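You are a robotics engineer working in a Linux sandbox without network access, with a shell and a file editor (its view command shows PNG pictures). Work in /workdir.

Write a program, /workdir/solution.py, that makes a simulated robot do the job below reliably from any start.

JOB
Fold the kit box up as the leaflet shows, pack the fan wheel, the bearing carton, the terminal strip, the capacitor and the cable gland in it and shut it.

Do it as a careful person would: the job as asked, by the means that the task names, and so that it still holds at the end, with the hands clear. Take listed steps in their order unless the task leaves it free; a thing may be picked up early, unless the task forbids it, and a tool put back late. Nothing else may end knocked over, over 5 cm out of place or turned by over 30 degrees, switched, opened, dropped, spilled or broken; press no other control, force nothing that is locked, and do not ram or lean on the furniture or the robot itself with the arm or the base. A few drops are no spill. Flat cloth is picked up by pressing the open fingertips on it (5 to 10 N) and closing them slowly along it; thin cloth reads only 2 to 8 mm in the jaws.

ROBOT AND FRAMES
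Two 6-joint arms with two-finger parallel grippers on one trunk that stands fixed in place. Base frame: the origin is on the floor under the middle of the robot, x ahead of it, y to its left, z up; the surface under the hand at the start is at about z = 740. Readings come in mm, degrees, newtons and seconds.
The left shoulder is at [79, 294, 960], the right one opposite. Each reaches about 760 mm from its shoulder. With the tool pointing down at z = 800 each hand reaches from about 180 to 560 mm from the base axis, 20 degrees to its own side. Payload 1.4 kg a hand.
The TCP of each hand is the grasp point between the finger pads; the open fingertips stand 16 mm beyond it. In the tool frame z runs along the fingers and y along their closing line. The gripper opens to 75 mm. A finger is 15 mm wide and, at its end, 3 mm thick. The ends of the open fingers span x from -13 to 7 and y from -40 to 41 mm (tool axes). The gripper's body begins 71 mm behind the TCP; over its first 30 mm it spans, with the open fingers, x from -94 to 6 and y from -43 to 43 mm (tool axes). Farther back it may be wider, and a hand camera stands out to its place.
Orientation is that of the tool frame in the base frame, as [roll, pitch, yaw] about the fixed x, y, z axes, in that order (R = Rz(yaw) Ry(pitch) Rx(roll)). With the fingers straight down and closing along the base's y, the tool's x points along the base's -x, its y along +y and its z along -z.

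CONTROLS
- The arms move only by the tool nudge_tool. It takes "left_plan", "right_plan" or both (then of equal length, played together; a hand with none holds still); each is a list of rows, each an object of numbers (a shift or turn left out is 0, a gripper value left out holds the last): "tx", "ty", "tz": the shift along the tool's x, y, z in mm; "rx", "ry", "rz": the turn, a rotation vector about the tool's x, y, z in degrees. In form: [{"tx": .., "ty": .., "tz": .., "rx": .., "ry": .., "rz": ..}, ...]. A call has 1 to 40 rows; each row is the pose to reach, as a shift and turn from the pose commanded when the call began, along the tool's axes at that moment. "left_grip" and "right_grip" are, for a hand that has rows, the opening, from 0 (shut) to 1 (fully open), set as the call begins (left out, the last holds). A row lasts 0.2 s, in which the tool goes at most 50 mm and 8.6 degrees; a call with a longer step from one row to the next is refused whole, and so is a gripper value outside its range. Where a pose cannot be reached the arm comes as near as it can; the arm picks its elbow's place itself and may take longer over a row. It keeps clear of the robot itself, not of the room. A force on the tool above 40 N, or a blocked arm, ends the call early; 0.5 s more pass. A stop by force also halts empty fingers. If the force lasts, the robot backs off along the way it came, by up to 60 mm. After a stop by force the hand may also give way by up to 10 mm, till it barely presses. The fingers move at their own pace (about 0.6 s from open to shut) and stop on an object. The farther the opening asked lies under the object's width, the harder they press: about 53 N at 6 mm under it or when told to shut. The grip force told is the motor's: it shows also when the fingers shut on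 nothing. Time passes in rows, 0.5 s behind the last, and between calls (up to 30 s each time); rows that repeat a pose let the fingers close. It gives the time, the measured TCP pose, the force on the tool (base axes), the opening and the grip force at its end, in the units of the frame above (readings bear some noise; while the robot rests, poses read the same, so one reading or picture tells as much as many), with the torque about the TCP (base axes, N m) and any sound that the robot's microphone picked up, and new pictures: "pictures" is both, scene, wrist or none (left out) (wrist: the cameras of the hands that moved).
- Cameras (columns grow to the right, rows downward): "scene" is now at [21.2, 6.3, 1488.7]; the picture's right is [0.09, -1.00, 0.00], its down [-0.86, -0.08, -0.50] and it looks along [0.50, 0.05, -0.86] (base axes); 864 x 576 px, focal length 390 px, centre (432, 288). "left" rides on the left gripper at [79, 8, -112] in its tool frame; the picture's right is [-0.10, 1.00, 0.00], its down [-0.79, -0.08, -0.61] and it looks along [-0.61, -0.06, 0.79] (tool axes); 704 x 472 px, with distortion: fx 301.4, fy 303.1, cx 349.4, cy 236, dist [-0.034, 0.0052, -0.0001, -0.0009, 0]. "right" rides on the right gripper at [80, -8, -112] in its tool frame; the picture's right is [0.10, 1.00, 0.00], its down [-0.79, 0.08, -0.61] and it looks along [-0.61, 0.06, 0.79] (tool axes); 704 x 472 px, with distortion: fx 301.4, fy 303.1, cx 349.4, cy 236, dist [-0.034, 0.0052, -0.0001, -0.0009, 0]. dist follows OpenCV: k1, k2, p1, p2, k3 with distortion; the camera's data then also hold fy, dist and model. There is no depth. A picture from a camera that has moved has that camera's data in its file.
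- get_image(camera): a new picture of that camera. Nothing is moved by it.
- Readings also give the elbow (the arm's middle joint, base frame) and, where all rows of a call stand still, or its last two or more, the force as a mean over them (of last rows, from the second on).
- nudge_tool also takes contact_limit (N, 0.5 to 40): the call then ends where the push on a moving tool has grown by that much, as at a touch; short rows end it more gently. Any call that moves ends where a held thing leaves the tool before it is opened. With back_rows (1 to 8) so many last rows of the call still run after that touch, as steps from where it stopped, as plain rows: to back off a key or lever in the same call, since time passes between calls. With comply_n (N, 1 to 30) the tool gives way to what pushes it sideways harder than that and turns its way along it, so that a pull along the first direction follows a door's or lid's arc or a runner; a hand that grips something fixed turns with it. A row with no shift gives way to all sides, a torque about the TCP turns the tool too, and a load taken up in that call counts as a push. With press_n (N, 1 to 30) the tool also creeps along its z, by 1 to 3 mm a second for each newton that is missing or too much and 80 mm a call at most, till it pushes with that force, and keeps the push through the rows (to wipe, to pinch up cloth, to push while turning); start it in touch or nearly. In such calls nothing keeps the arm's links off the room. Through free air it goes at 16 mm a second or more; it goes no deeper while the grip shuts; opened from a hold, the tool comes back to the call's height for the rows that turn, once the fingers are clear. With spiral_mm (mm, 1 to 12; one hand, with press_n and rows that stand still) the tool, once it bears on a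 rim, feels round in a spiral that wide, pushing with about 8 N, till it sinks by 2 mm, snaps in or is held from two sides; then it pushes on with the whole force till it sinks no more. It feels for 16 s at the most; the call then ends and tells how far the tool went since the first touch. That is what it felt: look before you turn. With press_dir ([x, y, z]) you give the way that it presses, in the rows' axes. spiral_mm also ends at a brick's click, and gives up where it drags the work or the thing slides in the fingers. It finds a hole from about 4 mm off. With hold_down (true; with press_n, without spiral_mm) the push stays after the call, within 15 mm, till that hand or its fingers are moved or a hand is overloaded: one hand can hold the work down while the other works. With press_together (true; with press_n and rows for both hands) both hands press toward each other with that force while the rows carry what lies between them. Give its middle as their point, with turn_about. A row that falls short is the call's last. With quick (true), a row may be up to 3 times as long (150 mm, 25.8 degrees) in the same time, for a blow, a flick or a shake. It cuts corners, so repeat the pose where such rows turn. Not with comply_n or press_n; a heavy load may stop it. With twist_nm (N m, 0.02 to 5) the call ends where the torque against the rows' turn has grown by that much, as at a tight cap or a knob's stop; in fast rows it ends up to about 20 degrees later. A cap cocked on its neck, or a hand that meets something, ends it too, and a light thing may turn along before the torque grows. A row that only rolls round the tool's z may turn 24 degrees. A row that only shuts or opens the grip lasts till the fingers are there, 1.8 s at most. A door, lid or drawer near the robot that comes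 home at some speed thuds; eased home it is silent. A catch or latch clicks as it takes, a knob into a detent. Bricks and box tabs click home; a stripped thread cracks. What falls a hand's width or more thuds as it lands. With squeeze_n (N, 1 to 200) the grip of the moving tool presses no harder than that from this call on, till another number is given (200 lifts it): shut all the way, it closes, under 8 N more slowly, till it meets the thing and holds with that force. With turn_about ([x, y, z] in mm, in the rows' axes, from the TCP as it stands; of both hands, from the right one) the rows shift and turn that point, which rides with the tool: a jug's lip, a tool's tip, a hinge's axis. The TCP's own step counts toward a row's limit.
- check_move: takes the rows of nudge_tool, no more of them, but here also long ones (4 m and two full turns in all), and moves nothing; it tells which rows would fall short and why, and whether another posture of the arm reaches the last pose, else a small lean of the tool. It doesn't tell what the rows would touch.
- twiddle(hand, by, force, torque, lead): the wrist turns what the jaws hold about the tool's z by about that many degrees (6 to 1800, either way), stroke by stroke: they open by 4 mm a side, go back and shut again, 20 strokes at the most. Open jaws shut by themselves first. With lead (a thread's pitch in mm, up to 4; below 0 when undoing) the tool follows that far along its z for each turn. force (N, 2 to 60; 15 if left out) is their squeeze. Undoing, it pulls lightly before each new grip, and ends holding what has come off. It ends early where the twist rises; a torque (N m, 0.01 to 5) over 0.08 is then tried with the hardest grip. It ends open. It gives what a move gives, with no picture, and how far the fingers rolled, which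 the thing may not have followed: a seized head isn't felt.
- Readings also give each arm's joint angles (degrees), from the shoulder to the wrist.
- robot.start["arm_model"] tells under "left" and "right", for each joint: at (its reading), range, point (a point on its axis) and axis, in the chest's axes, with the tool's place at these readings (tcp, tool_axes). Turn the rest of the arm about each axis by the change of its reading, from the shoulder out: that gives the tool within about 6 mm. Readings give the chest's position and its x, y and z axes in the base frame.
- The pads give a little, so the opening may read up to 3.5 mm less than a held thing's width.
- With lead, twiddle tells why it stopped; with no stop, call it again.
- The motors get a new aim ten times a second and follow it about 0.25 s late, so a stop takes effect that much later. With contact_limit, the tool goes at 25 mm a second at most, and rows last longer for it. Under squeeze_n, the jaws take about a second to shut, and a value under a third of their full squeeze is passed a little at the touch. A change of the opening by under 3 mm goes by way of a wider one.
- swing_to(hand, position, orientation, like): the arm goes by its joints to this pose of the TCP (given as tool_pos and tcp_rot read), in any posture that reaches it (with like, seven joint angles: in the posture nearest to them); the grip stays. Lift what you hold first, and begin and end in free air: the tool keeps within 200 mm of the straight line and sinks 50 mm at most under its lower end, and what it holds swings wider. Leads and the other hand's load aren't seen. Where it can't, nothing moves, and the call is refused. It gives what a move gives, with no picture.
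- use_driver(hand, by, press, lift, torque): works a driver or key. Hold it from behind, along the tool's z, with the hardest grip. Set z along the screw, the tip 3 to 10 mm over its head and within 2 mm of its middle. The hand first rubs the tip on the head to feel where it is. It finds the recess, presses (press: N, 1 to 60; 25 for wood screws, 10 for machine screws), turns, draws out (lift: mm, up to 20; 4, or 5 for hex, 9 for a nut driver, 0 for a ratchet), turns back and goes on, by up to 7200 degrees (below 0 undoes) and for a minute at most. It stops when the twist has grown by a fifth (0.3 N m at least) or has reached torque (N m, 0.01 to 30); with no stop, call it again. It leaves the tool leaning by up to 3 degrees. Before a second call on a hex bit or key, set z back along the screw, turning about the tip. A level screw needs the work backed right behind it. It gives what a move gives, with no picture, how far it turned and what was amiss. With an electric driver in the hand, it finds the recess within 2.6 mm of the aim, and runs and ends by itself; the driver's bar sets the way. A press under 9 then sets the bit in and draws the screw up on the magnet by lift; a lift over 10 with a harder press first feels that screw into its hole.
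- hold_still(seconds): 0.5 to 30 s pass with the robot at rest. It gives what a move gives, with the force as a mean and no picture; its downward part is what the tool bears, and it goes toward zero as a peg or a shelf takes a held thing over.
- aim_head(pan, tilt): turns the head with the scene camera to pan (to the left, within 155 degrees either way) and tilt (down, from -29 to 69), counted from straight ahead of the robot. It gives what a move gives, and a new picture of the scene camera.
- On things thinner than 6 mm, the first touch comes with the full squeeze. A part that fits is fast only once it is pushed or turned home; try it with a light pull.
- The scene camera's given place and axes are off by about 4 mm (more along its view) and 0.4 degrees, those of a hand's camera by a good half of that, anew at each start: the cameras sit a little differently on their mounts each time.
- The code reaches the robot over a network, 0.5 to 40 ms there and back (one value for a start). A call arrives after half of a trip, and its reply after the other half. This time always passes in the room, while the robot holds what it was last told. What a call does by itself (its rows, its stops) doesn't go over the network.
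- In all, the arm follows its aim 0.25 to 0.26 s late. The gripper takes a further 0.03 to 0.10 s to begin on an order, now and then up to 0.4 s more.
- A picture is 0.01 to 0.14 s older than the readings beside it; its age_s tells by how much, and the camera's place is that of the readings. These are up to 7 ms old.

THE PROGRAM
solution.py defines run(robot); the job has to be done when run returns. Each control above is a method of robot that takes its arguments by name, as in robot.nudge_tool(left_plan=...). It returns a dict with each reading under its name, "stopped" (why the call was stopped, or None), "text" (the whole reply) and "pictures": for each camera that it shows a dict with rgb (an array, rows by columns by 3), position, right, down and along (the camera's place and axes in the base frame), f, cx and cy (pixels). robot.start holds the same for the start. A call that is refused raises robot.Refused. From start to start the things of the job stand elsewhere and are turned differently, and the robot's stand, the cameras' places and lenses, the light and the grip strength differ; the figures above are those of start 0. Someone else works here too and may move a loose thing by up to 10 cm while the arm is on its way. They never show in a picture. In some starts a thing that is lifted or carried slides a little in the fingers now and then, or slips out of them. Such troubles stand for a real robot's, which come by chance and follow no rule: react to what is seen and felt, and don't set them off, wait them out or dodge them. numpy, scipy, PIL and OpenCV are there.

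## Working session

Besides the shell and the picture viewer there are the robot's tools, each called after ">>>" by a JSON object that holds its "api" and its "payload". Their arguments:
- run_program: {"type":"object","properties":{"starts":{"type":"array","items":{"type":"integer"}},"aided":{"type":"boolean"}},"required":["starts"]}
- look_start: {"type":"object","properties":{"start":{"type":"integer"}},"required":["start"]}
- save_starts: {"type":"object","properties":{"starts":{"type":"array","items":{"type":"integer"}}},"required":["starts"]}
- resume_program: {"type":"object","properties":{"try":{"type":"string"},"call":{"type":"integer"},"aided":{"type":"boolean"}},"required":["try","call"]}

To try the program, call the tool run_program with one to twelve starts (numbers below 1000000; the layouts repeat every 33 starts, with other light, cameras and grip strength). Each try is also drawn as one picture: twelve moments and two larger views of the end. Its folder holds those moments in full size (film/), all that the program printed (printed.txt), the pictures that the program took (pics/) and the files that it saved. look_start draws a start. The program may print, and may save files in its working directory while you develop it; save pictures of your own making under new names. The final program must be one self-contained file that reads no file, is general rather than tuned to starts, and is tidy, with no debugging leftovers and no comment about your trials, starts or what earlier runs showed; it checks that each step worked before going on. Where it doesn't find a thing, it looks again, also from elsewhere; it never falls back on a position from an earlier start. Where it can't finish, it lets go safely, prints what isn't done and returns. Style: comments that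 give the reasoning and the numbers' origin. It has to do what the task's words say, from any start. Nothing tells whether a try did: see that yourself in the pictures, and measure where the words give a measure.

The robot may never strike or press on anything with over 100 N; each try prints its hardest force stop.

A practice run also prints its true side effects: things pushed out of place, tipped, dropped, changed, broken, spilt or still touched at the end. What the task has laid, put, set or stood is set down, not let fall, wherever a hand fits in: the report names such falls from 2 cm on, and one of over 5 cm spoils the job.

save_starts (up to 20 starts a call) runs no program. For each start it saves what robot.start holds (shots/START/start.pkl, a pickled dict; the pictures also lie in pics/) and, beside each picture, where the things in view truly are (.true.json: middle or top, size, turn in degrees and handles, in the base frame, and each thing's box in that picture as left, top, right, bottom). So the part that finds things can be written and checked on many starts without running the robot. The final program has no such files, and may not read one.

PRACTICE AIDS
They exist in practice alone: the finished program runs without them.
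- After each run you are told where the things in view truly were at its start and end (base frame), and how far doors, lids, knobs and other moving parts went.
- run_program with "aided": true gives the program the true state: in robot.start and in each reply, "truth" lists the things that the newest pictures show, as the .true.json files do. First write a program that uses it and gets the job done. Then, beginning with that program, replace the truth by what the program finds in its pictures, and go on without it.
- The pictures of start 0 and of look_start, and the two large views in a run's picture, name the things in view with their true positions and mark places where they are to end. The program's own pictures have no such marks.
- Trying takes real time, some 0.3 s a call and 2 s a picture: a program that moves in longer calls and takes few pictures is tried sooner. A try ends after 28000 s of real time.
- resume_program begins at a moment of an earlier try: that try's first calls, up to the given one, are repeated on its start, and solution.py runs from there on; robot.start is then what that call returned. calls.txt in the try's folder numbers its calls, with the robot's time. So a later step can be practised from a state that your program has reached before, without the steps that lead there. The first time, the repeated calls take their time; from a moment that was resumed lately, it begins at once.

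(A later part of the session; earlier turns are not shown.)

```bash
cd /workdir && cat src/a_geom.py src/b_box.py src/c_view.py
```

```text
"""Fold the kit box as the leaflet shows, pack the five parts and shut the lid.

Units are mm, degrees and newtons.  The box frame has its origin on the table under the middle of
the box's floor; u points to the lid, v to the left of that, z up.
"""
import re
from contextlib import suppress
from itertools import product

import cv2
import numpy as np
from scipy.ndimage import binary_fill_holes, map_coordinates
from scipy.optimize import least_squares
from scipy.spatial.transform import Rotation
from scipy.stats.qmc import Halton

TABLE_Z = 740.0
HANDS = ("left", "right")
SIDE = {"left": 1, "right": -1}
OTHER = {"left": "right", "right": "left"}
U, V, UP = np.eye(3)


class Trouble(Exception):
    """Something did not go as planned."""


class Refusal(Trouble):
    """The robot has refused a call, and nothing has moved."""


# ---------------------------------------------------------------------------------- geometry

def sin(angle):
    return np.sin(np.radians(angle))


def cos(angle):
    return np.cos(np.radians(angle))


def bearing(x, y):
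    return np.degrees(np.arctan2(y, x))


def wrap(angle):
    return (angle + 180) % 360 - 180


def unit(vector):
    return np.asarray(vector, float) / (np.linalg.norm(vector) + 1e-9)


def rotation(vector):
    """Matrix of a rotation vector in degrees."""
    return cv2.Rodrigues(np.radians(np.asarray(vector, float)))[0]


def turn_of(matrix):
    """Rotation vector in degrees of a matrix or a pose."""
    return np.degrees(cv2.Rodrigues(matrix[:3, :3].copy())[0].ravel())


def pose(matrix=np.eye(3), place=(0, 0, 0)):
    result = np.eye(4)
    result[:3, :3], result[:3, 3] = matrix, place
    return result


def small_pose(six):
    """Pose from a shift and a rotation vector."""
    return pose(rotation(six[3:]), six[:3])


def six_of(frame):
    return np.r_[frame[:3, 3], turn_of(frame)]


def inverse(frame):
    return pose(frame[:3, :3].T, -frame[:3, :3].T @ frame[:3, 3])


def apply(frame, points):
    return np.asarray(points, float) @ frame[:3, :3].T + frame[:3, 3]


def about(point, vector):
    """Rotation about an axis through a point."""
    matrix = rotation(vector)
    return pose(matrix, point - matrix @ np.asarray(point, float))


def shifted(frame, shift):
    return pose(frame[:3, :3], frame[:3, 3] + shift)


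def between(start, end, share):
    turn = rotation(share * turn_of(inverse(start) @ end))
    return pose(start[:3, :3] @ turn, start[:3, 3] + share * (end - start)[:3, 3])


def on_table(x, y, heading):
    return pose(rotation(heading * UP), [x, y, TABLE_Z])


# ---------------------------------------------------------------------------------- the box

CARD = 3.0                                  # the card's thickness; the creases lie halfway up
BACK, SIDEWAYS = 66.5, 111.5                # the creases round the floor, in u and v
WALL, LID = 45.2, 122.9                     # from crease to crease


class Panel:
    """One stiff piece of the flat blank: its crease, its cut edges and the piece it hangs on."""

    def __init__(self, parent, crease, cuts, corners=()):
        self.parent = parent
        points = np.array([*crease, *corners, *(p for line in cuts for p in line)], float)
        self.outline = cv2.convexHull(points.astype("float32"))[:, 0].astype(float)
        middle = self.outline.mean(0)
        self.normals = np.array([self.outward(a, b, middle)[:2] for a, b in
                                 zip(self.outline, np.roll(self.outline, -1, 0))])
        self.reach = (self.normals * self.outline).sum(1)
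        self.pivot = np.r_[points[0], CARD / 2]
        self.axis = np.cross(UP, self.outward(points[0], points[1], middle))
        # Marks to look for, 5 mm apart: place, direction out of the panel, cut edge or crease.
        self.marks = []
        for line in cuts + [crease] * (parent is not None):
            for a, b in zip(np.array(line, float), np.array(line[1:], float)):
                count = int(np.linalg.norm(b - a) / 5)
                for share in (np.arange(count) + 0.5) / max(count, 1):
                    self.marks.append([*(a + share * (b - a)), CARD / 2,
                                       *self.outward(a, b, middle), line is not crease])
        grid = np.mgrid[-170:280:16, -160:161:16].reshape(2, -1).T
        inner = grid[(grid @ self.normals.T <= self.reach).all(1)]
        self.skin = np.array([mark[:3] for mark in self.marks] + [[*p, CARD / 2] for p in inner])

    @staticmethod
    def outward(a, b, middle):
        normal = unit([b[1] - a[1], a[0] - b[0], 0])
        return normal * np.sign(normal[:2] @ (a - middle))


def blank_panels():
    """The blank as measured in pictures of it lying flat, parents first."""
    def across(u, v):
        return [(u, -v), (u, v)]

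    def ends(*line):
        return [list(line), [(u, -v) for u, v in line]]

    tabbed = [(-118.5, 108.8), (-162.2, 106.5), (-162.2, 79), (-165.3, 77), (-165.3, 47),
              (-162.2, 45), (-162.2, 0)]
    panels = {
        "floor": Panel(None, across(BACK, SIDEWAYS), [], across(-BACK, SIDEWAYS)),
        "front wall": Panel("floor", across(-BACK, 111.5), ends((-BACK, 111.5), (-111.6, 111.5))),
        "wall top": Panel("front wall", across(-111.6, 108), [], across(-118.5, 108)),
        "inner wall": Panel("wall top", across(-118.5, 108.8), ends(*tabbed)),
        "back wall": Panel("floor", across(BACK, 111.5), ends((BACK, 111.5), (111.7, 111.5))),
        "lid": Panel("back wall", across(111.7, 107), [], across(234.6, 107)),
        "flap": Panel("lid", across(234.6, 102.5),
                      ends((234.6, 102.5), (271.3, 90.4), (271.3, 0))),
    }
    for hand, s in SIDE.items():
        side = hand + " side"
        panels[side] = Panel("floor", [(-63.2, s * SIDEWAYS), (63.2, s * SIDEWAYS)],
                             [[(-63.2, s * 156.5), (63.2, s * 156.5)]])
        for name, root, corner, end in ((" front ear", -63.2, -104, -123.5),
                                        (" back ear", 63.2, 97, 115)):
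            cut = [(root, s * 115), (end, s * 115), (end, s * 145), (corner, s * 155),
                   (root, s * 155)]
            panels[hand + name] = Panel(side, [cut[0], cut[-1]], [cut])
        cut = [(u, s * v) for u, v in ((117, 107), (121, 120), (135, 133), (157, 145), (214, 145),
                                       (227.3, 107))]
        panels[hand + " wing"] = Panel("lid", [cut[0], cut[-1]], [cut])
    return panels


PANELS = blank_panels()
CREASES = list(PANELS)[1:]
MARKS = np.array([mark for panel in PANELS.values() for mark in panel.marks])
OWNER = np.array([i for i, panel in enumerate(PANELS.values()) for _ in panel.marks])


class Box:
    """Where the box stands (x, y, heading of u) and how far each crease is folded."""

    KEYS = ["x", "y", "heading"] + CREASES

    def __init__(self, values=None):
        self.values = {**dict.fromkeys(self.KEYS, 0.0), **(values or {})}

    def __getitem__(self, key):
        return self.values[key]

    def but(self, changes):
        return Box({**self.values, **changes})

    def at(self, x, y, heading):
        return self.but({"x": x, "y": y, "heading": heading})

    @property
    def frame(self):
        return on_table(self["x"], self["y"], self["heading"])

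    def panel_frames(self):
        """For each panel, what takes it from the flat blank to its place in the base frame."""
        frames = {"floor": self.frame}
        for name in CREASES:
            panel = PANELS[name]
            frames[name] = frames[panel.parent] @ about(panel.pivot, panel.axis * self[name])
        return np.array(list(frames.values()))

    def outlines(self):
        return [apply(frame, np.c_[panel.outline, np.full(len(panel.outline), CARD / 2)])
                for frame, panel in zip(self.panel_frames(), PANELS.values())]

    def skin(self):
        """Points all over the card, for keeping the hands off it."""
        return np.concatenate([apply(frame, panel.skin)
                               for frame, panel in zip(self.panel_frames(), PANELS.values())])


# ---------------------------------------------------------------------------------- pictures

MAP_CELL = 2.0                              # mm to a cell of the table's map
MAP_X, MAP_Y = np.meshgrid(np.arange(60, 900, MAP_CELL), np.arange(-700, 700, MAP_CELL),
                           indexing="ij")
MAP_ORIGIN = np.array([MAP_X[0, 0], MAP_Y[0, 0]])


def camera_pose(picture):
    axes = np.c_[picture["right"], picture["down"], picture["along"]]
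    return pose(Rotation.from_matrix(axes).as_matrix(), picture["position"])


def cell_of(xy):
    return (np.asarray(xy)[..., :2] - MAP_ORIGIN) / MAP_CELL


def map_distance(place):
    return np.hypot(MAP_X - place[0], MAP_Y - place[1])


def paint(polygons, shape=MAP_X.shape):
    """Mask of polygons whose corners are given as (row, column)."""
    mask = np.zeros(shape, "uint8")
    for polygon in polygons:
        hull = cv2.convexHull(np.round(polygon[:, ::-1] * 16).astype("int32"))
        cv2.fillConvexPoly(mask, hull, 1, shift=4)
    return mask


def grown(mask, cells):
    size = 2 * int(abs(cells)) + 1
    disc = cv2.getStructuringElement(cv2.MORPH_ELLIPSE, (size, size))
    return (cv2.dilate if cells > 0 else cv2.erode)(mask.astype("uint8"), disc) > 0


class View:
    """A picture with the pose of its camera.

    Colours are kept as logarithms and counted from the table's own colour, which takes out the
    camera's brightness and cast: `light` is the brightness, `warm` is red over blue (about 0.5
    on card, in light or shade).
    """

    def __init__(self, picture, camera):
        self.picture, self.camera = picture, camera
        smooth = cv2.GaussianBlur(picture["rgb"].astype("float32"), (0, 0), 0.6)
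        colour = np.log(smooth + 6)
        self.colour = colour - self.table_colour(colour)
        self.light = self.colour.mean(2)
        self.warm = self.colour[..., 0] - self.colour[..., 2]
        self.black = grown(grown((self.light < -0.55) & (self.warm < 0.3), -1), 2)

    def table_colour(self, colour):
        """The commonest colour on the work area among those that are neither dark nor brown."""
        seen = self.mapped(colour)[(abs(MAP_X - 480) < 230) & (abs(MAP_Y) < 500)][::7]
        seen = seen[np.isfinite(seen[:, 0])]
        if len(seen) < 200:
            seen = colour[::5, ::5].reshape(-1, 3)
        seen = seen[seen.mean(1) > np.percentile(seen.mean(1), 75) - 0.5]
        warm = seen[:, 0] - seen[:, 2]
        return np.median(seen[warm < np.percentile(warm, 10) + 0.2], 0)

    def project(self, points, camera=None):
        """Pixels (column, row) of points of the base frame."""
        local = apply(inverse(self.camera if camera is None else camera), points)
        x, y = np.moveaxis(local[..., :2] / np.maximum(local[..., 2:], 1e-3), -1, 0)
        if "dist" in self.picture:
            k1, k2, p1, p2, _ = self.picture["dist"]
            r2 = np.minimum(x * x + y * y, 4)
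            radial = 1 + k1 * r2 + k2 * r2 * r2
            x, y = (x * radial + 2 * p1 * x * y + p2 * (r2 + 2 * x * x),
                    y * radial + p1 * (r2 + 2 * y * y) + 2 * p2 * x * y)
        lens = self.picture
        return np.stack([lens["f"] * x + lens["cx"] - 0.5,
                         lens.get("fy", lens["f"]) * y + lens["cy"] - 0.5], -1)

    def mapped(self, image, height=0):
        """An image laid on the table's map, or on a plane above it; NaN outside the picture."""
        points = np.stack([MAP_X, MAP_Y, np.full(MAP_X.shape, TABLE_Z + height)], -1)
        pixels = np.clip(self.project(points), -99, 9999).astype("float32")
        return cv2.remap(image.astype("float32"), pixels, None, cv2.INTER_LINEAR,
                         borderValue=(np.nan,) * 4)

    def shadow(self, points, height=0):
        """The map's cells that points in the air hide from the camera."""
        eye = self.camera[:3, 3]
        return cell_of(eye + (points - eye) * (eye[2] - TABLE_Z - height) / (eye[2] - points[:, 2:]))

    def sample(self, image, pixels, outside=np.nan):
        return map_coordinates(image, [pixels[..., 1], pixels[..., 0]], order=1, cval=outside)


def hit_distances(frames, eye, targets):
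    """Share of the way from the eye to each target at which each panel is met (inf: missed)."""
    shares = np.full((len(frames), len(targets)), np.inf)
    for i, (frame, panel) in enumerate(zip(frames, PANELS.values())):
        start, rays = apply(inverse(frame), eye), (targets - eye) @ frame[:3, :3]
        share = (CARD / 2 - start[2]) / (rays[:, 2] + 1e-9)
        points = start[:2] + share[:, None] * rays[:, :2]
        inside = (points @ panel.normals.T <= panel.reach).all(1) & (share > 0)
        shares[i, inside] = share[inside]
    return shares


class Edges:
    """The marks of a box that a camera should see, and the step of colour expected at each."""

    def __init__(self, box, view):
        self.view = view
        frames, eye = box.panel_frames(), view.camera[:3, 3]
        faces = frames[:, :3, 2] * np.sign(((eye - frames[:, :3, 3] - CARD / 2 * frames[:, :3, 2])
                                            * frames[:, :3, 2]).sum(1))[:, None]
        turns, cut = frames[OWNER, :3, :3], MARKS[:, 6] > 0
        points = np.einsum("nij,nj->ni", turns, MARKS[:, :3]) + frames[OWNER, :3, 3]
        outward = np.einsum("nij,nj->ni", turns, MARKS[:, 3:6])
        along = np.cross(outward, turns[:, :, 2])
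        across = np.cross(along, points - eye)
        across *= (np.sign((across * outward).sum(1)) / np.linalg.norm(across, axis=1))[:, None]
        # A cut edge shows the face that lies farther out, a crease the face towards the camera.
        face = np.sign((np.where(cut[:, None], across, faces[OWNER]) * turns[:, :, 2]).sum(1))
        blockers = hit_distances(frames, eye, points)
        beyond = hit_distances(frames, eye, points + 4 * across)
        blockers[OWNER, np.arange(len(OWNER))] = beyond[OWNER, np.arange(len(OWNER))] = np.inf
        distance = np.linalg.norm(points - eye, axis=1)
        # Light comes mainly from above: an upright face is about 0.6 as bright as a flat one.
        shade = np.log(0.6 + 0.4 * np.maximum(faces[:, 2], -0.5))
        free = np.isinf(beyond.min(0))
        step = np.where(free, 0.5, shade[OWNER] - shade[beyond.argmin(0)])
        points = points + turns[:, :, 2] * (face * CARD / 2)[:, None]
        pixels = view.project(points)
        height, width = view.light.shape
        keep = ((blockers.min(0) > 1 - 2 / distance) & (abs(step) > 0.15)
                & (abs(pixels - [width / 2, height / 2]) < [width / 2 - 4, height / 2 - 4]).all(1))
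        tangent = (view.project(points + along) - pixels)[keep]
        self.normal = tangent[:, ::-1] * [1, -1] / np.linalg.norm(tangent, axis=1)[:, None]
        self.normal *= np.sign((self.normal * (view.project(points + across)
                                               - pixels)[keep]).sum(1))[:, None]
        self.flat = (MARKS[:, :3] + UP * (face * CARD / 2)[:, None])[keep]
        self.owner, self.pixels = OWNER[keep], pixels[keep]
        self.free, self.step = free[keep], step[keep]

    def points(self, box):
        frames = box.panel_frames()[self.owner]
        return np.einsum("nij,nj->ni", frames[:, :3, :3], self.flat) + frames[:, :3, 3]

    def response(self, reach):
        """Seen step over expected step, every half pixel across each mark; NaN where hidden."""
        offsets = np.arange(-reach - 1.5, reach + 1.6, 0.5)
        line = self.pixels[:, None] + offsets[:, None] * self.normal[:, None]
        profile = np.where(self.free[:, None], self.view.sample(self.view.warm, line),
                           self.view.sample(self.view.light, line))
        profile[self.view.sample(self.view.black, line, True)] = np.nan
        return offsets[3:-3], (profile[:, :-6] - profile[:, 6:]) / self.step[:, None]

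    def found(self):
        """For each mark: 1 where the edge is there, 0 where it is not, NaN where hidden."""
        return np.clip(self.response(0.5)[1].max(1) / 0.7, 0, 1)

    def score(self):
        return np.nansum(abs(self.step) * (self.found() - 0.5))

    def targets(self, reach):
        """The pixel of the best edge near each mark, and a weight for it."""
        offsets, response = self.response(reach)
        response = np.nan_to_num(response)
        best = (response * (1 - 0.4 * (offsets / reach) ** 2))[:, 1:-1].argmax(1) + 1
        before, peak, after = (response[np.arange(len(best)), best + i] for i in (-1, 0, 1))
        fine = np.clip(0.25 * (before - after) / np.minimum(before - 2 * peak + after, -1e-6), -1, 1)
        weight = (peak > 0.35) * np.where(self.free, 1.0, 0.4)
        return self.pixels + (offsets[best] + fine)[:, None] * self.normal, weight


def agreement(box, view):
    """The share of the box's edges that the picture shows where they are believed to be."""
    return np.nanmean(Edges(box, view).found())


def settle(misses, spread, weight, tolerance):
    """Robust least squares; returns the parameters and their information matrix."""
    values, prior = np.zeros(len(spread)), np.diag(1 / np.square(spread))
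    start = misses(values)
    slopes = np.array([(misses(0.01 * step) - start) / 0.01 for step in np.eye(len(spread))]).T
    for _ in range(6):
        trust = weight / (1 + ((start + slopes @ values) / tolerance) ** 2)
        information = slopes.T @ (slopes * trust[:, None])
        values = -np.linalg.solve(information + prior, slopes.T @ (trust * start))
    return values, information


def refine_box(box, view, keys, reaches=(6, 4, 3, 2)):
    """Moves the named values of the box till its edges lie on those of the picture."""
    for reach in reaches:
        edges = Edges(box, view)
        targets, weight = edges.targets(reach)

        def changed(values, box=box):
            return box.but({key: box[key] + value for key, value in zip(keys, values)})

        def misses(values):
            return ((view.project(edges.points(changed(values))) - targets) * edges.normal).sum(1)

        box = changed(settle(misses, np.full(len(keys), 4.0), weight, reach / 4)[0])
    return box


def refine_camera(box, view, reaches):
    """Moves the view's camera till the known box fits; returns the fit's information matrix."""
    for reach in reaches:
        edges = Edges(box, view)
        (targets, weight), points = edges.targets(reach), edges.points(box)

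        def misses(values):
            pixels = view.project(points, view.camera @ small_pose(values))
            return ((pixels - targets) * edges.normal).sum(1)

        values, information = settle(misses, [10, 10, 10, 3, 3, 3], weight, reach / 5)
        view.camera = view.camera @ small_pose(values)
    return information


def match_outline(box, view, turns):
    """Finds the place and heading at which the box's outline best covers the card in view."""
    card = np.nan_to_num(view.mapped(np.where(view.black, 0, np.clip(view.warm / 0.25 - 1, -1, 1))))
    card = cv2.resize(card, None, fx=0.5, fy=0.5, interpolation=cv2.INTER_AREA)
    margin, best = 80, (-np.inf, box)               # 80 double cells hold the whole blank
    card = np.pad(card, margin)
    for turn in turns:
        turned = box.but({"heading": box["heading"] + turn})
        middle = cell_of([box["x"], box["y"]])
        mask = paint([(view.shadow(outline) - middle) / 2 + margin for outline in turned.outlines()],
                     (2 * margin + 1,) * 2)
        fit = cv2.matchTemplate(card, (mask - 0.5 * (grown(mask, 3) - mask)).astype("float32"),
                                cv2.TM_CCORR)
        if fit.max() > best[0]:
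            x, y = MAP_ORIGIN + MAP_CELL * (2 * np.array(np.unravel_index(fit.argmax(), fit.shape))
                                            + 0.5)
            best = fit.max(), turned.but({"x": x, "y": y})
    return best[1]


def scan_creases(box, view, ranges):
    """Tries all combinations of the given angles and keeps the one that fits best."""
    grid = np.stack(np.meshgrid(*ranges.values()), -1).reshape(-1, len(ranges))
    return max([box] + [box.but(dict(zip(ranges, angles))) for angles in grid],
               key=lambda guess: Edges(guess, view).score())
```

```bash
cd /workdir && cat src/d_arm.py src/e_calib.py
```

```text
# ---------------------------------------------------------------------------------- the arms

FINGERTIPS = pose(place=(0, 0, 16))         # the program's tool frame, seen from the TCP
JAW = 75.0
JOINTS = [0, 1, 3, 4, 5, 6]                 # the third of the seven readings never moves
STIFFNESS = np.array([80, 80, 80, 10, 10, 10.0])    # N m / rad, from presses on the table
ELBOW_UP = np.array([20, 20, 90, 70, 90, 0.0])      # where the search for joint angles begins


class Aim:
    """Where the fingertips are to be, and the force and torque (N mm) they are to exert there."""

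    def __init__(self, frame, force=(0, 0, 0), torque=(0, 0, 0)):
        self.frame, self.load = frame, np.array([force, torque], float)

    def moved(self, motion):
        return Aim(motion @ self.frame, *self.load @ motion[:3, :3].T)

    def pushing(self, force):
        return Aim(self.frame, force)

    def raised(self, height):
        return Aim(shifted(self.frame, height * UP))

    def at_height(self, height):
        return self.raised(height - self.frame[2, 3])

    def towards(self, other, share):
        return Aim(between(self.frame, other.frame, share),
                   *(self.load + share * (other.load - self.load)))


def pointing(place, fingers, camera_side, force=(0, 0, 0), torque=(0, 0, 0)):
    """Aim with the fingers along one direction and the hand's camera towards another."""
    z = unit(fingers)
    x = unit(camera_side - z * (z @ camera_side))
    return Aim(pose(np.c_[x, np.cross(z, x), z], place), force, torque)


def clearance(aim, jaw, points):
    """The least distance from the hand at an aim to any of the points; below 0 within it."""
    inner = jaw / 2
    blocks = np.array([[(-13, inner, -25), (7, inner + 7, 0)],              # fingertip
                       [(-25, inner, -87), (7, inner + 16, -25)],           # finger
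                       [(-94, 0, -220), (6, 43, -87)],                      # body
                       [(0, 0, -155), (100, 28, -108)]])                    # camera
    local = apply(inverse(aim.frame), points)
    local[:, 1] = abs(local[:, 1])
    outside = np.maximum(blocks[:, None, 0] - local, local - blocks[:, None, 1])
    return (np.linalg.norm(np.maximum(outside, 0), axis=2) + np.minimum(outside.max(2), 0)).min()


class Arm:
    """The robot's own model of an arm, and how the real arm differs from it.

    The errors are: six joint zeros, the sag of four joints under the hand's weight, the arm's
    foot as the scene camera would place it, and the seat of the hand's camera.
    """

    USUAL = np.r_[np.zeros(6), 0.1, 0, 0.45, 0.45, 0, 0, 0, 0, -0.3, np.zeros(7)]
    SPREAD = np.r_[1, 1, 1, 2.5, 2.5, 2.5, 0.1, 0.1, 0.2, 0.2,
                   20, 20, 10, 0.3, 0.3, 0.8, 3, 3, 3, 0.3, 0.3, 0.3]

    def __init__(self, model, chest):
        self.zero, self.limits = np.array(model["at"])[JOINTS], np.array(model["range"])[JOINTS]
        self.points = np.array(model["point"])[JOINTS] + chest
        self.axes = np.array([unit(axis) for axis in np.array(model["axis"])[JOINTS]])
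        self.twists = np.zeros((6, 4, 4))
        self.twists[:, :3, :3] = np.cross(np.eye(3), self.axes[:, None])
        self.twists[:, :3, 3] = np.cross(self.points, self.axes)
        axes = Rotation.from_matrix(np.transpose(model["tool_axes"])).as_matrix()
        self.tool = pose(axes, np.add(model["tcp"], chest)) @ FINGERTIPS
        self.errors = self.USUAL.copy()

    def forward(self, angles):
        """The fingertips' pose as the robot reckons it, and the joints' points and axes."""
        turn = (angles - self.zero)[:, None, None]
        links = np.eye(4) + sin(turn) * self.twists + (1 - cos(turn)) * self.twists @ self.twists
        for i in range(1, 6):
            links[i] = links[i - 1] @ links[i]
        points = np.einsum("nij,nj->ni", links[:, :3, :3], self.points) + links[:, :3, 3]
        return links[5] @ self.tool, points, np.einsum("nij,nj->ni", links[:, :3, :3], self.axes)

    def true_pose(self, angles, errors=None):
        errors = self.errors if errors is None else errors
        frame, points, axes = self.forward(angles)
        weight_at = apply(frame, [0, 0, -106])
        lever = -np.cross(axes, weight_at - points)[1:5, 2] / 100
        bent = angles + errors[:6] + np.r_[0, errors[6:10] * lever, 0]
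        foot = about([420, 0, TABLE_Z], errors[13:16])
        return shifted(foot, errors[10:13]) @ self.forward(bent)[0]

    def solve(self, goal, angles=ELBOW_UP, true=True):
        """Joint readings at which the fingertips are at the goal, and by how much they miss."""
        for _ in range(30):
            frame, points, axes = self.forward(angles)
            reached = self.true_pose(angles) if true else frame
            miss = np.r_[(goal - reached)[:3, 3], 3.5 * turn_of(goal @ inverse(reached))]
            if np.linalg.norm(miss) < 0.1:
                break
            slopes = np.c_[np.radians(np.cross(axes, frame[:3, 3] - points)), 3.5 * axes].T
            step = np.linalg.solve(slopes.T @ slopes + 0.02 * np.eye(6), slopes.T @ miss)
            before = angles
            angles = np.clip(angles + step * min(1, 30 / abs(step).max()), *self.limits.T)
            if abs(angles - before).max() < 0.002 * np.linalg.norm(miss):   # held up by a limit
                break
        return angles, np.linalg.norm(miss)

    def room(self, goal):
        """Degrees left to the nearest joint limit or the stretched elbow; below 0 out of reach."""
        angles, miss = self.solve(goal)
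        if miss > 1:
            return -miss
        return min((angles - self.limits[:, 0]).min(), (self.limits[:, 1] - angles).min(),
                   angles[2] - 20)

    def yielding(self, angles, load):
        """How far each joint's command must lie ahead for the fingertips to exert a load."""
        frame, points, axes = self.forward(angles)
        torques = np.cross(axes, frame[:3, 3] - points) @ load[0] + axes @ load[1]
        return np.degrees(torques / 1000 / STIFFNESS)


class Hand:
    """One hand.  Its aims are given in the rig's work frame, which is mostly that of the box."""

    def __init__(self, rig, name, start):
        self.rig, self.name, self.side = rig, name, SIDE[name]
        self.arm = Arm(start["arm_model"][name], start["chest position"])
        self.mount = inverse(self.read_pose) @ camera_pose(start["pictures"][name])
        self.resync()

    def reading(self, key):
        return self.rig.readings[f"{self.name}_{key}"]

    @property
    def other(self):
        return self.rig.hands[OTHER[self.name]]

    @property
    def jaw(self):
        return self.reading("grip_width")

    @property
    def read_pose(self):
        matrix = Rotation.from_euler("xyz", self.reading("tcp_rot"), degrees=True).as_matrix()
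        return pose(matrix, self.reading("tool_pos")) @ FINGERTIPS

    @property
    def angles(self):
        """The joint readings, made finer with the pose reading."""
        return self.arm.solve(self.read_pose, np.array(self.reading("joint angles"))[JOINTS],
                              true=False)[0]

    @property
    def now(self):
        """Where the fingertips truly are, in the work frame."""
        return inverse(self.rig.frame) @ self.arm.true_pose(self.angles)

    @property
    def aim(self):
        return self.goal.moved(inverse(self.rig.frame))

    def camera(self, angles, errors=None):
        errors = self.arm.errors if errors is None else errors
        return self.arm.true_pose(angles, errors) @ small_pose(errors[16:]) @ self.mount

    def resync(self):
        """Takes the arm as it stands for what was commanded."""
        self.posture, self.command = self.angles, self.read_pose
        self.goal = Aim(self.arm.true_pose(self.posture))

    def command_for(self, goal, posture):
        """The posture at a goal in the base frame, and the pose to command so as to rest there."""
        posture, miss = self.arm.solve(goal.frame, posture)
        if miss > 25:
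            raise Trouble(f"the {self.name} hand cannot reach")
        ahead = posture + self.arm.yielding(posture, goal.load)
        return posture, self.arm.forward(np.clip(ahead, *(self.arm.limits + [1, -1]).T))[0]

    def go(self, *aims, **options):
        self.rig.move({self: aims}, **options)

    def row(self, command):
        """A pose to command as a row of a plan."""
        step = six_of(FINGERTIPS @ inverse(self.command) @ command @ inverse(FINGERTIPS))
        return dict(zip(("tx", "ty", "tz", "rx", "ry", "rz"), step.tolist()))

    def feasible(self, aims):
        """The aims before the first at which the arm would meet the other arm or the trunk."""
        posture, plan = self.posture, []
        for aim in aims:
            posture, command = self.command_for(aim.moved(self.rig.frame), posture)
            plan.append(self.row(command))
        reply = self.rig.robot.check_move(**{f"{self.name}_plan": plan})
        short = re.search(r"fall short: row (\d+)", reply["text"])
        return aims[:int(short[1]) - 1] if short else aims

    def leeway(self, *aims):
        """How near the hand comes to the box as the joints turn evenly from aim to aim."""
        postures = [self.arm.solve(self.rig.frame @ aim.frame)[0] for aim in aims]
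        way = np.linspace(postures, postures[1:] + postures[-1:], 12).reshape(-1, 6)
        return min(clearance(Aim(self.arm.true_pose(angles)), self.jaw, self.rig.obstacles)
                   for angles in way)

    def swing(self, aim):
        """Goes to an aim through free air, setting out or arriving higher if the box is between."""
        start, aim = Aim(self.aim.frame), Aim(aim.frame)
        wanted, ways = min(self.leeway(start), self.leeway(aim), 20) - 3, []
        for rise, drop in sorted(50 * np.mgrid[:4, :4].reshape(2, -1).T, key=sum):
            high = [self.eased(end.raised(z)) if z else end
                    for end, z in ((start, rise), (aim, drop))]
            if all(self.arm.room(self.rig.frame @ end.frame) > 0
                   for end, z in zip(high, (rise, drop)) if z):
                ways.append((self.leeway(start, *high, aim), high))
                if ways[-1][0] >= wanted:
                    break
        first, last = max(ways, key=lambda way: way[0])[1]
        if first is not start:
            self.go(first, speed=150)
        self.turn_joints(last)
        if last is not aim:
            self.go(aim, speed=150)

    def turn_joints(self, aim):
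        goal = Aim(self.rig.frame @ aim.frame)
        posture, command = self.command_for(goal, ELBOW_UP)
        tcp = command @ inverse(FINGERTIPS)
        self.rig.call("swing_to", hand=self.name, position=tcp[:3, 3].tolist(),
                      orientation=Rotation.from_matrix(tcp[:3, :3]).as_euler("xyz", True).tolist(),
                      like=np.insert(posture, 2, 0).tolist())
        self.goal, self.posture, self.command = goal, posture, command

    def eased(self, aim):
        """The aim, leaning towards the shoulder as far as the arm's reach demands."""
        place = aim.frame[:3, 3]
        for lean in range(0, 33, 4):
            leaning = about(place, lean * np.cross(UP, self.towards_shoulder(place))) @ aim.frame
            if self.arm.room(self.rig.frame @ leaning) > 2:
                return Aim(leaning, *aim.load)
        return aim

    def reach(self, aim, height, **options):
        """Swings to a height above an aim and comes straight down to it."""
        self.swing(self.eased(aim.at_height(height)))
        self.go(aim.pushing((0, 0, 0)), speed=150, **options)

    def rise(self, height=95):
        """Takes the load off and goes straight up."""
        start = Aim(self.aim.frame)
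        self.go(start, speed=60, push=8)
        self.go(self.eased(start.at_height(height)), speed=150)

    def towards_shoulder(self, place):
        """The level direction from a point of the work frame to the arm's shoulder."""
        shoulder = apply(inverse(self.rig.frame), self.arm.points[0])
        return unit(np.r_[shoulder[:2] - place[:2], 0])

    @property
    def outward(self):
        """The axis of the work frame that points most nearly to this hand's own side."""
        own = self.side * self.rig.frame[1, :3]
        return np.round(own / abs(own).max() * 0.5001)

    def park(self):
        """To its own side, out of the scene camera's way."""
        aim = pointing([300, 480 * self.side, 964], -UP, -U)
        if np.linalg.norm(self.goal.frame - aim.frame) > 1:
            self.swing(aim.moved(inverse(self.rig.frame)))

    def look(self):
        self.rig.call("nudge_tool", pictures="wrist", **{f"{self.name}_plan": [{}]})
        return View(self.rig.readings["pictures"][self.name], self.camera(self.angles))


class Rig:
    """The robot, its latest readings and its two hands."""

    def __init__(self, robot):
        self.robot, self.readings, self.frame = robot, dict(robot.start), np.eye(4)
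        self.hands = {name: Hand(self, name, robot.start) for name in HANDS}
        self.left, self.right = self.hands.values()
        self.camera_error, self.gaze, self.clicks = np.eye(4), None, 0
        self.obstacles = np.array([[400, 0, TABLE_Z]])

    def call(self, control, **arguments):
        try:
            reply = getattr(self.robot, control)(**arguments)
        except self.robot.Refused as refusal:
            trouble = Refusal(f"{control} was refused: {refusal}")
        else:
            self.readings.update(reply)
            self.clicks += reply["text"].count("click")
            reason = reply.get("stopped") or next((k for k in reply if "out of reach" in k), None)
            trouble = reason and Trouble(reason)
        if trouble:
            for hand in self.hands.values():
                if f"{hand.name}_plan" in arguments or arguments.get("hand") == hand.name:
                    hand.resync()
            raise trouble

    def move(self, paths, speed=40, turn=5, push=3, grip=None, squeeze=None):
        """Takes the hands through their aims, in step with each other.

        A row goes as far as `speed` (mm/s) allows, turns by `turn` degrees and changes the force
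        by `push` newtons at the most.  `grip` is an opening in mm for the first hand.
        """
        legs = max(map(len, paths.values()))
        paths = {hand: [hand.goal] + [aims[min(i, len(aims) - 1)].moved(self.frame)
                                      for i in range(legs)] for hand, aims in paths.items()}
        commands = {hand: [hand.command] for hand in paths}
        postures, ends = {hand: hand.posture for hand in paths}, {}
        for leg in range(legs):
            count = 1
            for a, b in (path[leg:leg + 2] for path in paths.values()):
                count = max(count, np.linalg.norm((b.frame - a.frame)[:3, 3]) / (0.2 * speed),
                            np.linalg.norm(turn_of(inverse(a.frame) @ b.frame)) / turn,
                            np.linalg.norm((b.load - a.load) * [[1], [0.012]]) / push)
            for share in np.linspace(0, 1, int(np.ceil(count - 1e-6)) + 1)[1:]:
                for hand, path in paths.items():
                    postures[hand], ends[hand] = hand.command_for(
                        path[leg].towards(path[leg + 1], share), postures[hand])
                self.add_rows(commands, ends)
        options = {} if squeeze is None else {"squeeze_n": squeeze}
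        if grip is not None:
            options[f"{next(iter(paths)).name}_grip"] = grip / JAW
        for first in range(1, len(next(iter(commands.values()))), 40):
            for hand, poses in commands.items():
                poses = poses[first:first + 40]
                options[f"{hand.name}_plan"] = [hand.row(command) for command in poses]
                hand.command, hand.posture, hand.goal = poses[-1], postures[hand], paths[hand][-1]
            self.call("nudge_tool", **options)

    @staticmethod
    def add_rows(commands, ends):
        """Adds one row for each hand, or more where one would pass the robot's 50 mm or 8.6 degrees."""
        steps = [six_of(inverse(commands[hand][-1]) @ end) for hand, end in ends.items()]
        count = 1 + int(max(max(np.linalg.norm(s[:3]) / 46, np.linalg.norm(s[3:]) / 8.4)
                            for s in steps))
        for hand, end in ends.items():
            commands[hand] += [between(commands[hand][-1], end, (i + 1) / count) for i in range(count)]

    def wait(self, seconds):
        self.call("hold_still", seconds=seconds)

    def park(self):
        with suppress(Trouble):             # the right arm may bar the left one's way
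            self.left.park()
        self.right.park()
        self.left.park()

    def look(self, gaze):
        """A picture of the scene camera at a pan and tilt, with both hands out of its way."""
        self.park()
        if self.gaze == tuple(gaze):
            self.call("get_image", camera="scene")
        else:
            self.call("aim_head", pan=float(gaze[0]), tilt=float(gaze[1]))
            self.gaze = tuple(gaze)
        picture = self.readings["pictures"]["scene"]
        return View(picture, camera_pose(picture) @ self.camera_error)

# ---------------------------------------------------------------------------------- calibration
# The readings put a hand up to 15 mm and 5 degrees from where it is, too far for 3 mm card.  The
# flat blank is a target of known shape, so each hand takes pictures of it in a dozen postures.

def scene_camera_error(box, view):
    """The scene camera's error as far as the blank shows it, weighed against the given spread."""
    given = view.camera
    information = refine_camera(box, view, (3, 2, 2))
    prior = np.diag(1 / np.square([4, 4, 6, 0.4, 0.4, 0.4]))
    return small_pose(np.linalg.solve(information + prior,
                                      information @ six_of(inverse(given) @ view.camera)))


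def calibration_aims(hand, box, count=12):
    """Postures within easy reach, unlike each other, in which the hand's camera sees the blank."""
    marks = apply(box.frame, MARKS[MARKS[:, 6] > 0, :3])
    middle, candidates = apply(box.frame, [50, 0, 0]), []
    for share in Halton(6, scramble=False).random(350):
        lean = rotation(60 * share[0] * np.array([cos(360 * share[1]), sin(360 * share[1]), 0]))
        yaw = 300 * share[2] - 150
        place = [250 + 220 * share[3], middle[1] + hand.side * (380 * share[4] - 100),
                 TABLE_Z + 110 + 70 * share[5]]
        aim = pointing(place, lean @ -UP, lean @ [-cos(yaw), -sin(yaw), 0])
        camera, wrist = aim.frame @ hand.mount, apply(aim.frame, [0, 0, -216])
        seen = apply(inverse(camera), marks)
        seen = seen[seen[:, 2] > 0, :2] / seen[seen[:, 2] > 0, 2:]
        # The hand itself fills the picture's lower middle.
        seen = seen[(abs(seen) < [1.1, 0.72]).all(1) & ((seen[:, 1] < 0) | (abs(seen[:, 0]) > 0.75))]
        if (len(seen) > 110 and np.linalg.eigvalsh(np.cov(seen.T))[0] > 0.025
                and 200 < wrist[0] < 480 and hand.side * wrist[1] > -100
                and camera[2, 3] > TABLE_Z + 130 and hand.arm.room(aim.frame) > 10):
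            candidates.append((len(seen), hand.arm.solve(aim.frame)[0], aim))
    chosen = sorted(candidates, key=lambda c: c[0])[-1:]
    while len(chosen) < min(count, len(candidates)):
        chosen.append(max(candidates, key=lambda c: min(np.linalg.norm(
            (c[1] - other[1]) * [2, 2, 2, 1, 1, 0.6]) for other in chosen)))
    return [aim for _, _, aim in chosen]


def sight_blank(box, view, rough):
    """The camera's pose from one picture with its information matrix, or None if unsure."""
    if rough:
        seen = match_outline(box, view, np.arange(-9, 10, 3))
        view.camera = box.frame @ inverse(seen.frame) @ view.camera
    information = refine_camera(box, view, (20, 14, 9, 6, 4, 2, 2) if rough else (9, 6, 4, 2, 2))
    found = Edges(box, view).found()
    if np.isfinite(found).sum() > 60 and np.nanmean(found) > 0.7:
        return view.camera, information
    return None


def fingertip_pixels(hand, views):
    """Where the two open fingertips show; over many pictures the background averages out."""
    grey = np.median([view.picture["rgb"].mean(2) for view in views], 0).astype("float32")
    # The corner of each finger that shows uppermost, fitted over many calibrations.
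    corners = np.array([[7.0, side * (hand.jaw / 2 + 1.5), -1.7] for side in (-1, 1)])
    pixels = []
    for column, row in np.round(views[0].project(corners, hand.mount)).astype(int):
        patch = cv2.resize(grey[row - 25:row + 25, column - 25:column + 25], None, fx=4, fy=4,
                           interpolation=cv2.INTER_CUBIC)
        finger = patch < (np.percentile(patch, 5) + np.median(patch)) / 2
        top = min(finger.any(1).argmax(), len(finger) - 5)
        across = np.average(np.arange(200), weights=finger[top + 4] + 1e-9)
        pixels.append(np.array([across, top]) / 4 - 0.375 + [column - 25, row - 25])
    return corners, np.array(pixels)


def fit_arm(hand, sightings, tips=None):
    """Sets the arm's errors to those that explain the sightings; returns each one's miss."""
    slack = np.diag(np.square([0.7, 0.7, 0.7, 0.2, 0.2, 0.2]))      # play in the joints
    whitening = [np.linalg.cholesky(np.linalg.inv(slack + 3 * np.linalg.pinv(information))).T
                 for _, _, information in sightings]

    def misses(errors):
        return np.array([white @ six_of(inverse(hand.camera(angles, errors)) @ camera)
                         for white, (angles, camera, _) in zip(whitening, sightings)])

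    def all_misses(errors):
        each = misses(errors)
        each /= (1 + (each ** 2).sum(1, keepdims=True) / 40) ** 0.4      # tames a wrong sighting
        parts = [each.ravel(), (errors - Arm.USUAL) / Arm.SPREAD]
        if tips:
            view, corners, pixels = tips
            off = view.project(corners, small_pose(errors[16:]) @ hand.mount) - pixels
            parts.append(3 * np.arctan(off.ravel() / 2))
        return np.concatenate(parts)

    hand.arm.errors = least_squares(all_misses, hand.arm.errors, x_scale=Arm.SPREAD,
                                    max_nfev=8, ftol=1e-3).x
    return np.linalg.norm(misses(hand.arm.errors), axis=1)


def calibrate(hand, box):
    hand.rig.frame, hand.arm.errors = np.eye(4), Arm.USUAL.copy()
    shots, sightings = [], []
    for aim in calibration_aims(hand, box):
        try:
            hand.swing(aim)
        except Trouble:
            continue
        shots.append((hand.look(), hand.angles))
        sighting = sight_blank(box, shots[-1][0], rough=True)
        if sighting:
            sightings.append((shots[-1][1], *sighting))
            if len(sightings) in (1, 3):            # an early guess guides the later pictures
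                fit_arm(hand, sightings)
    if len(sightings) < 4:
        raise Trouble(f"the {hand.name} camera does not find the blank")
    views = [view for view, _ in shots]
    tips = views[0], *fingertip_pixels(hand, views)
    fit_arm(hand, sightings, tips)
    sightings = []
    for view, angles in shots:
        view.camera = hand.camera(angles)
        sighting = sight_blank(box, view, rough=False)
        if sighting:
            sightings.append((angles, *sighting))
    if len(sightings) < 6 or (fit_arm(hand, sightings, tips) < 6).sum() < 6:
        raise Trouble(f"the {hand.name} camera's pictures do not agree")
    hand.resync()
    hand.park()
```

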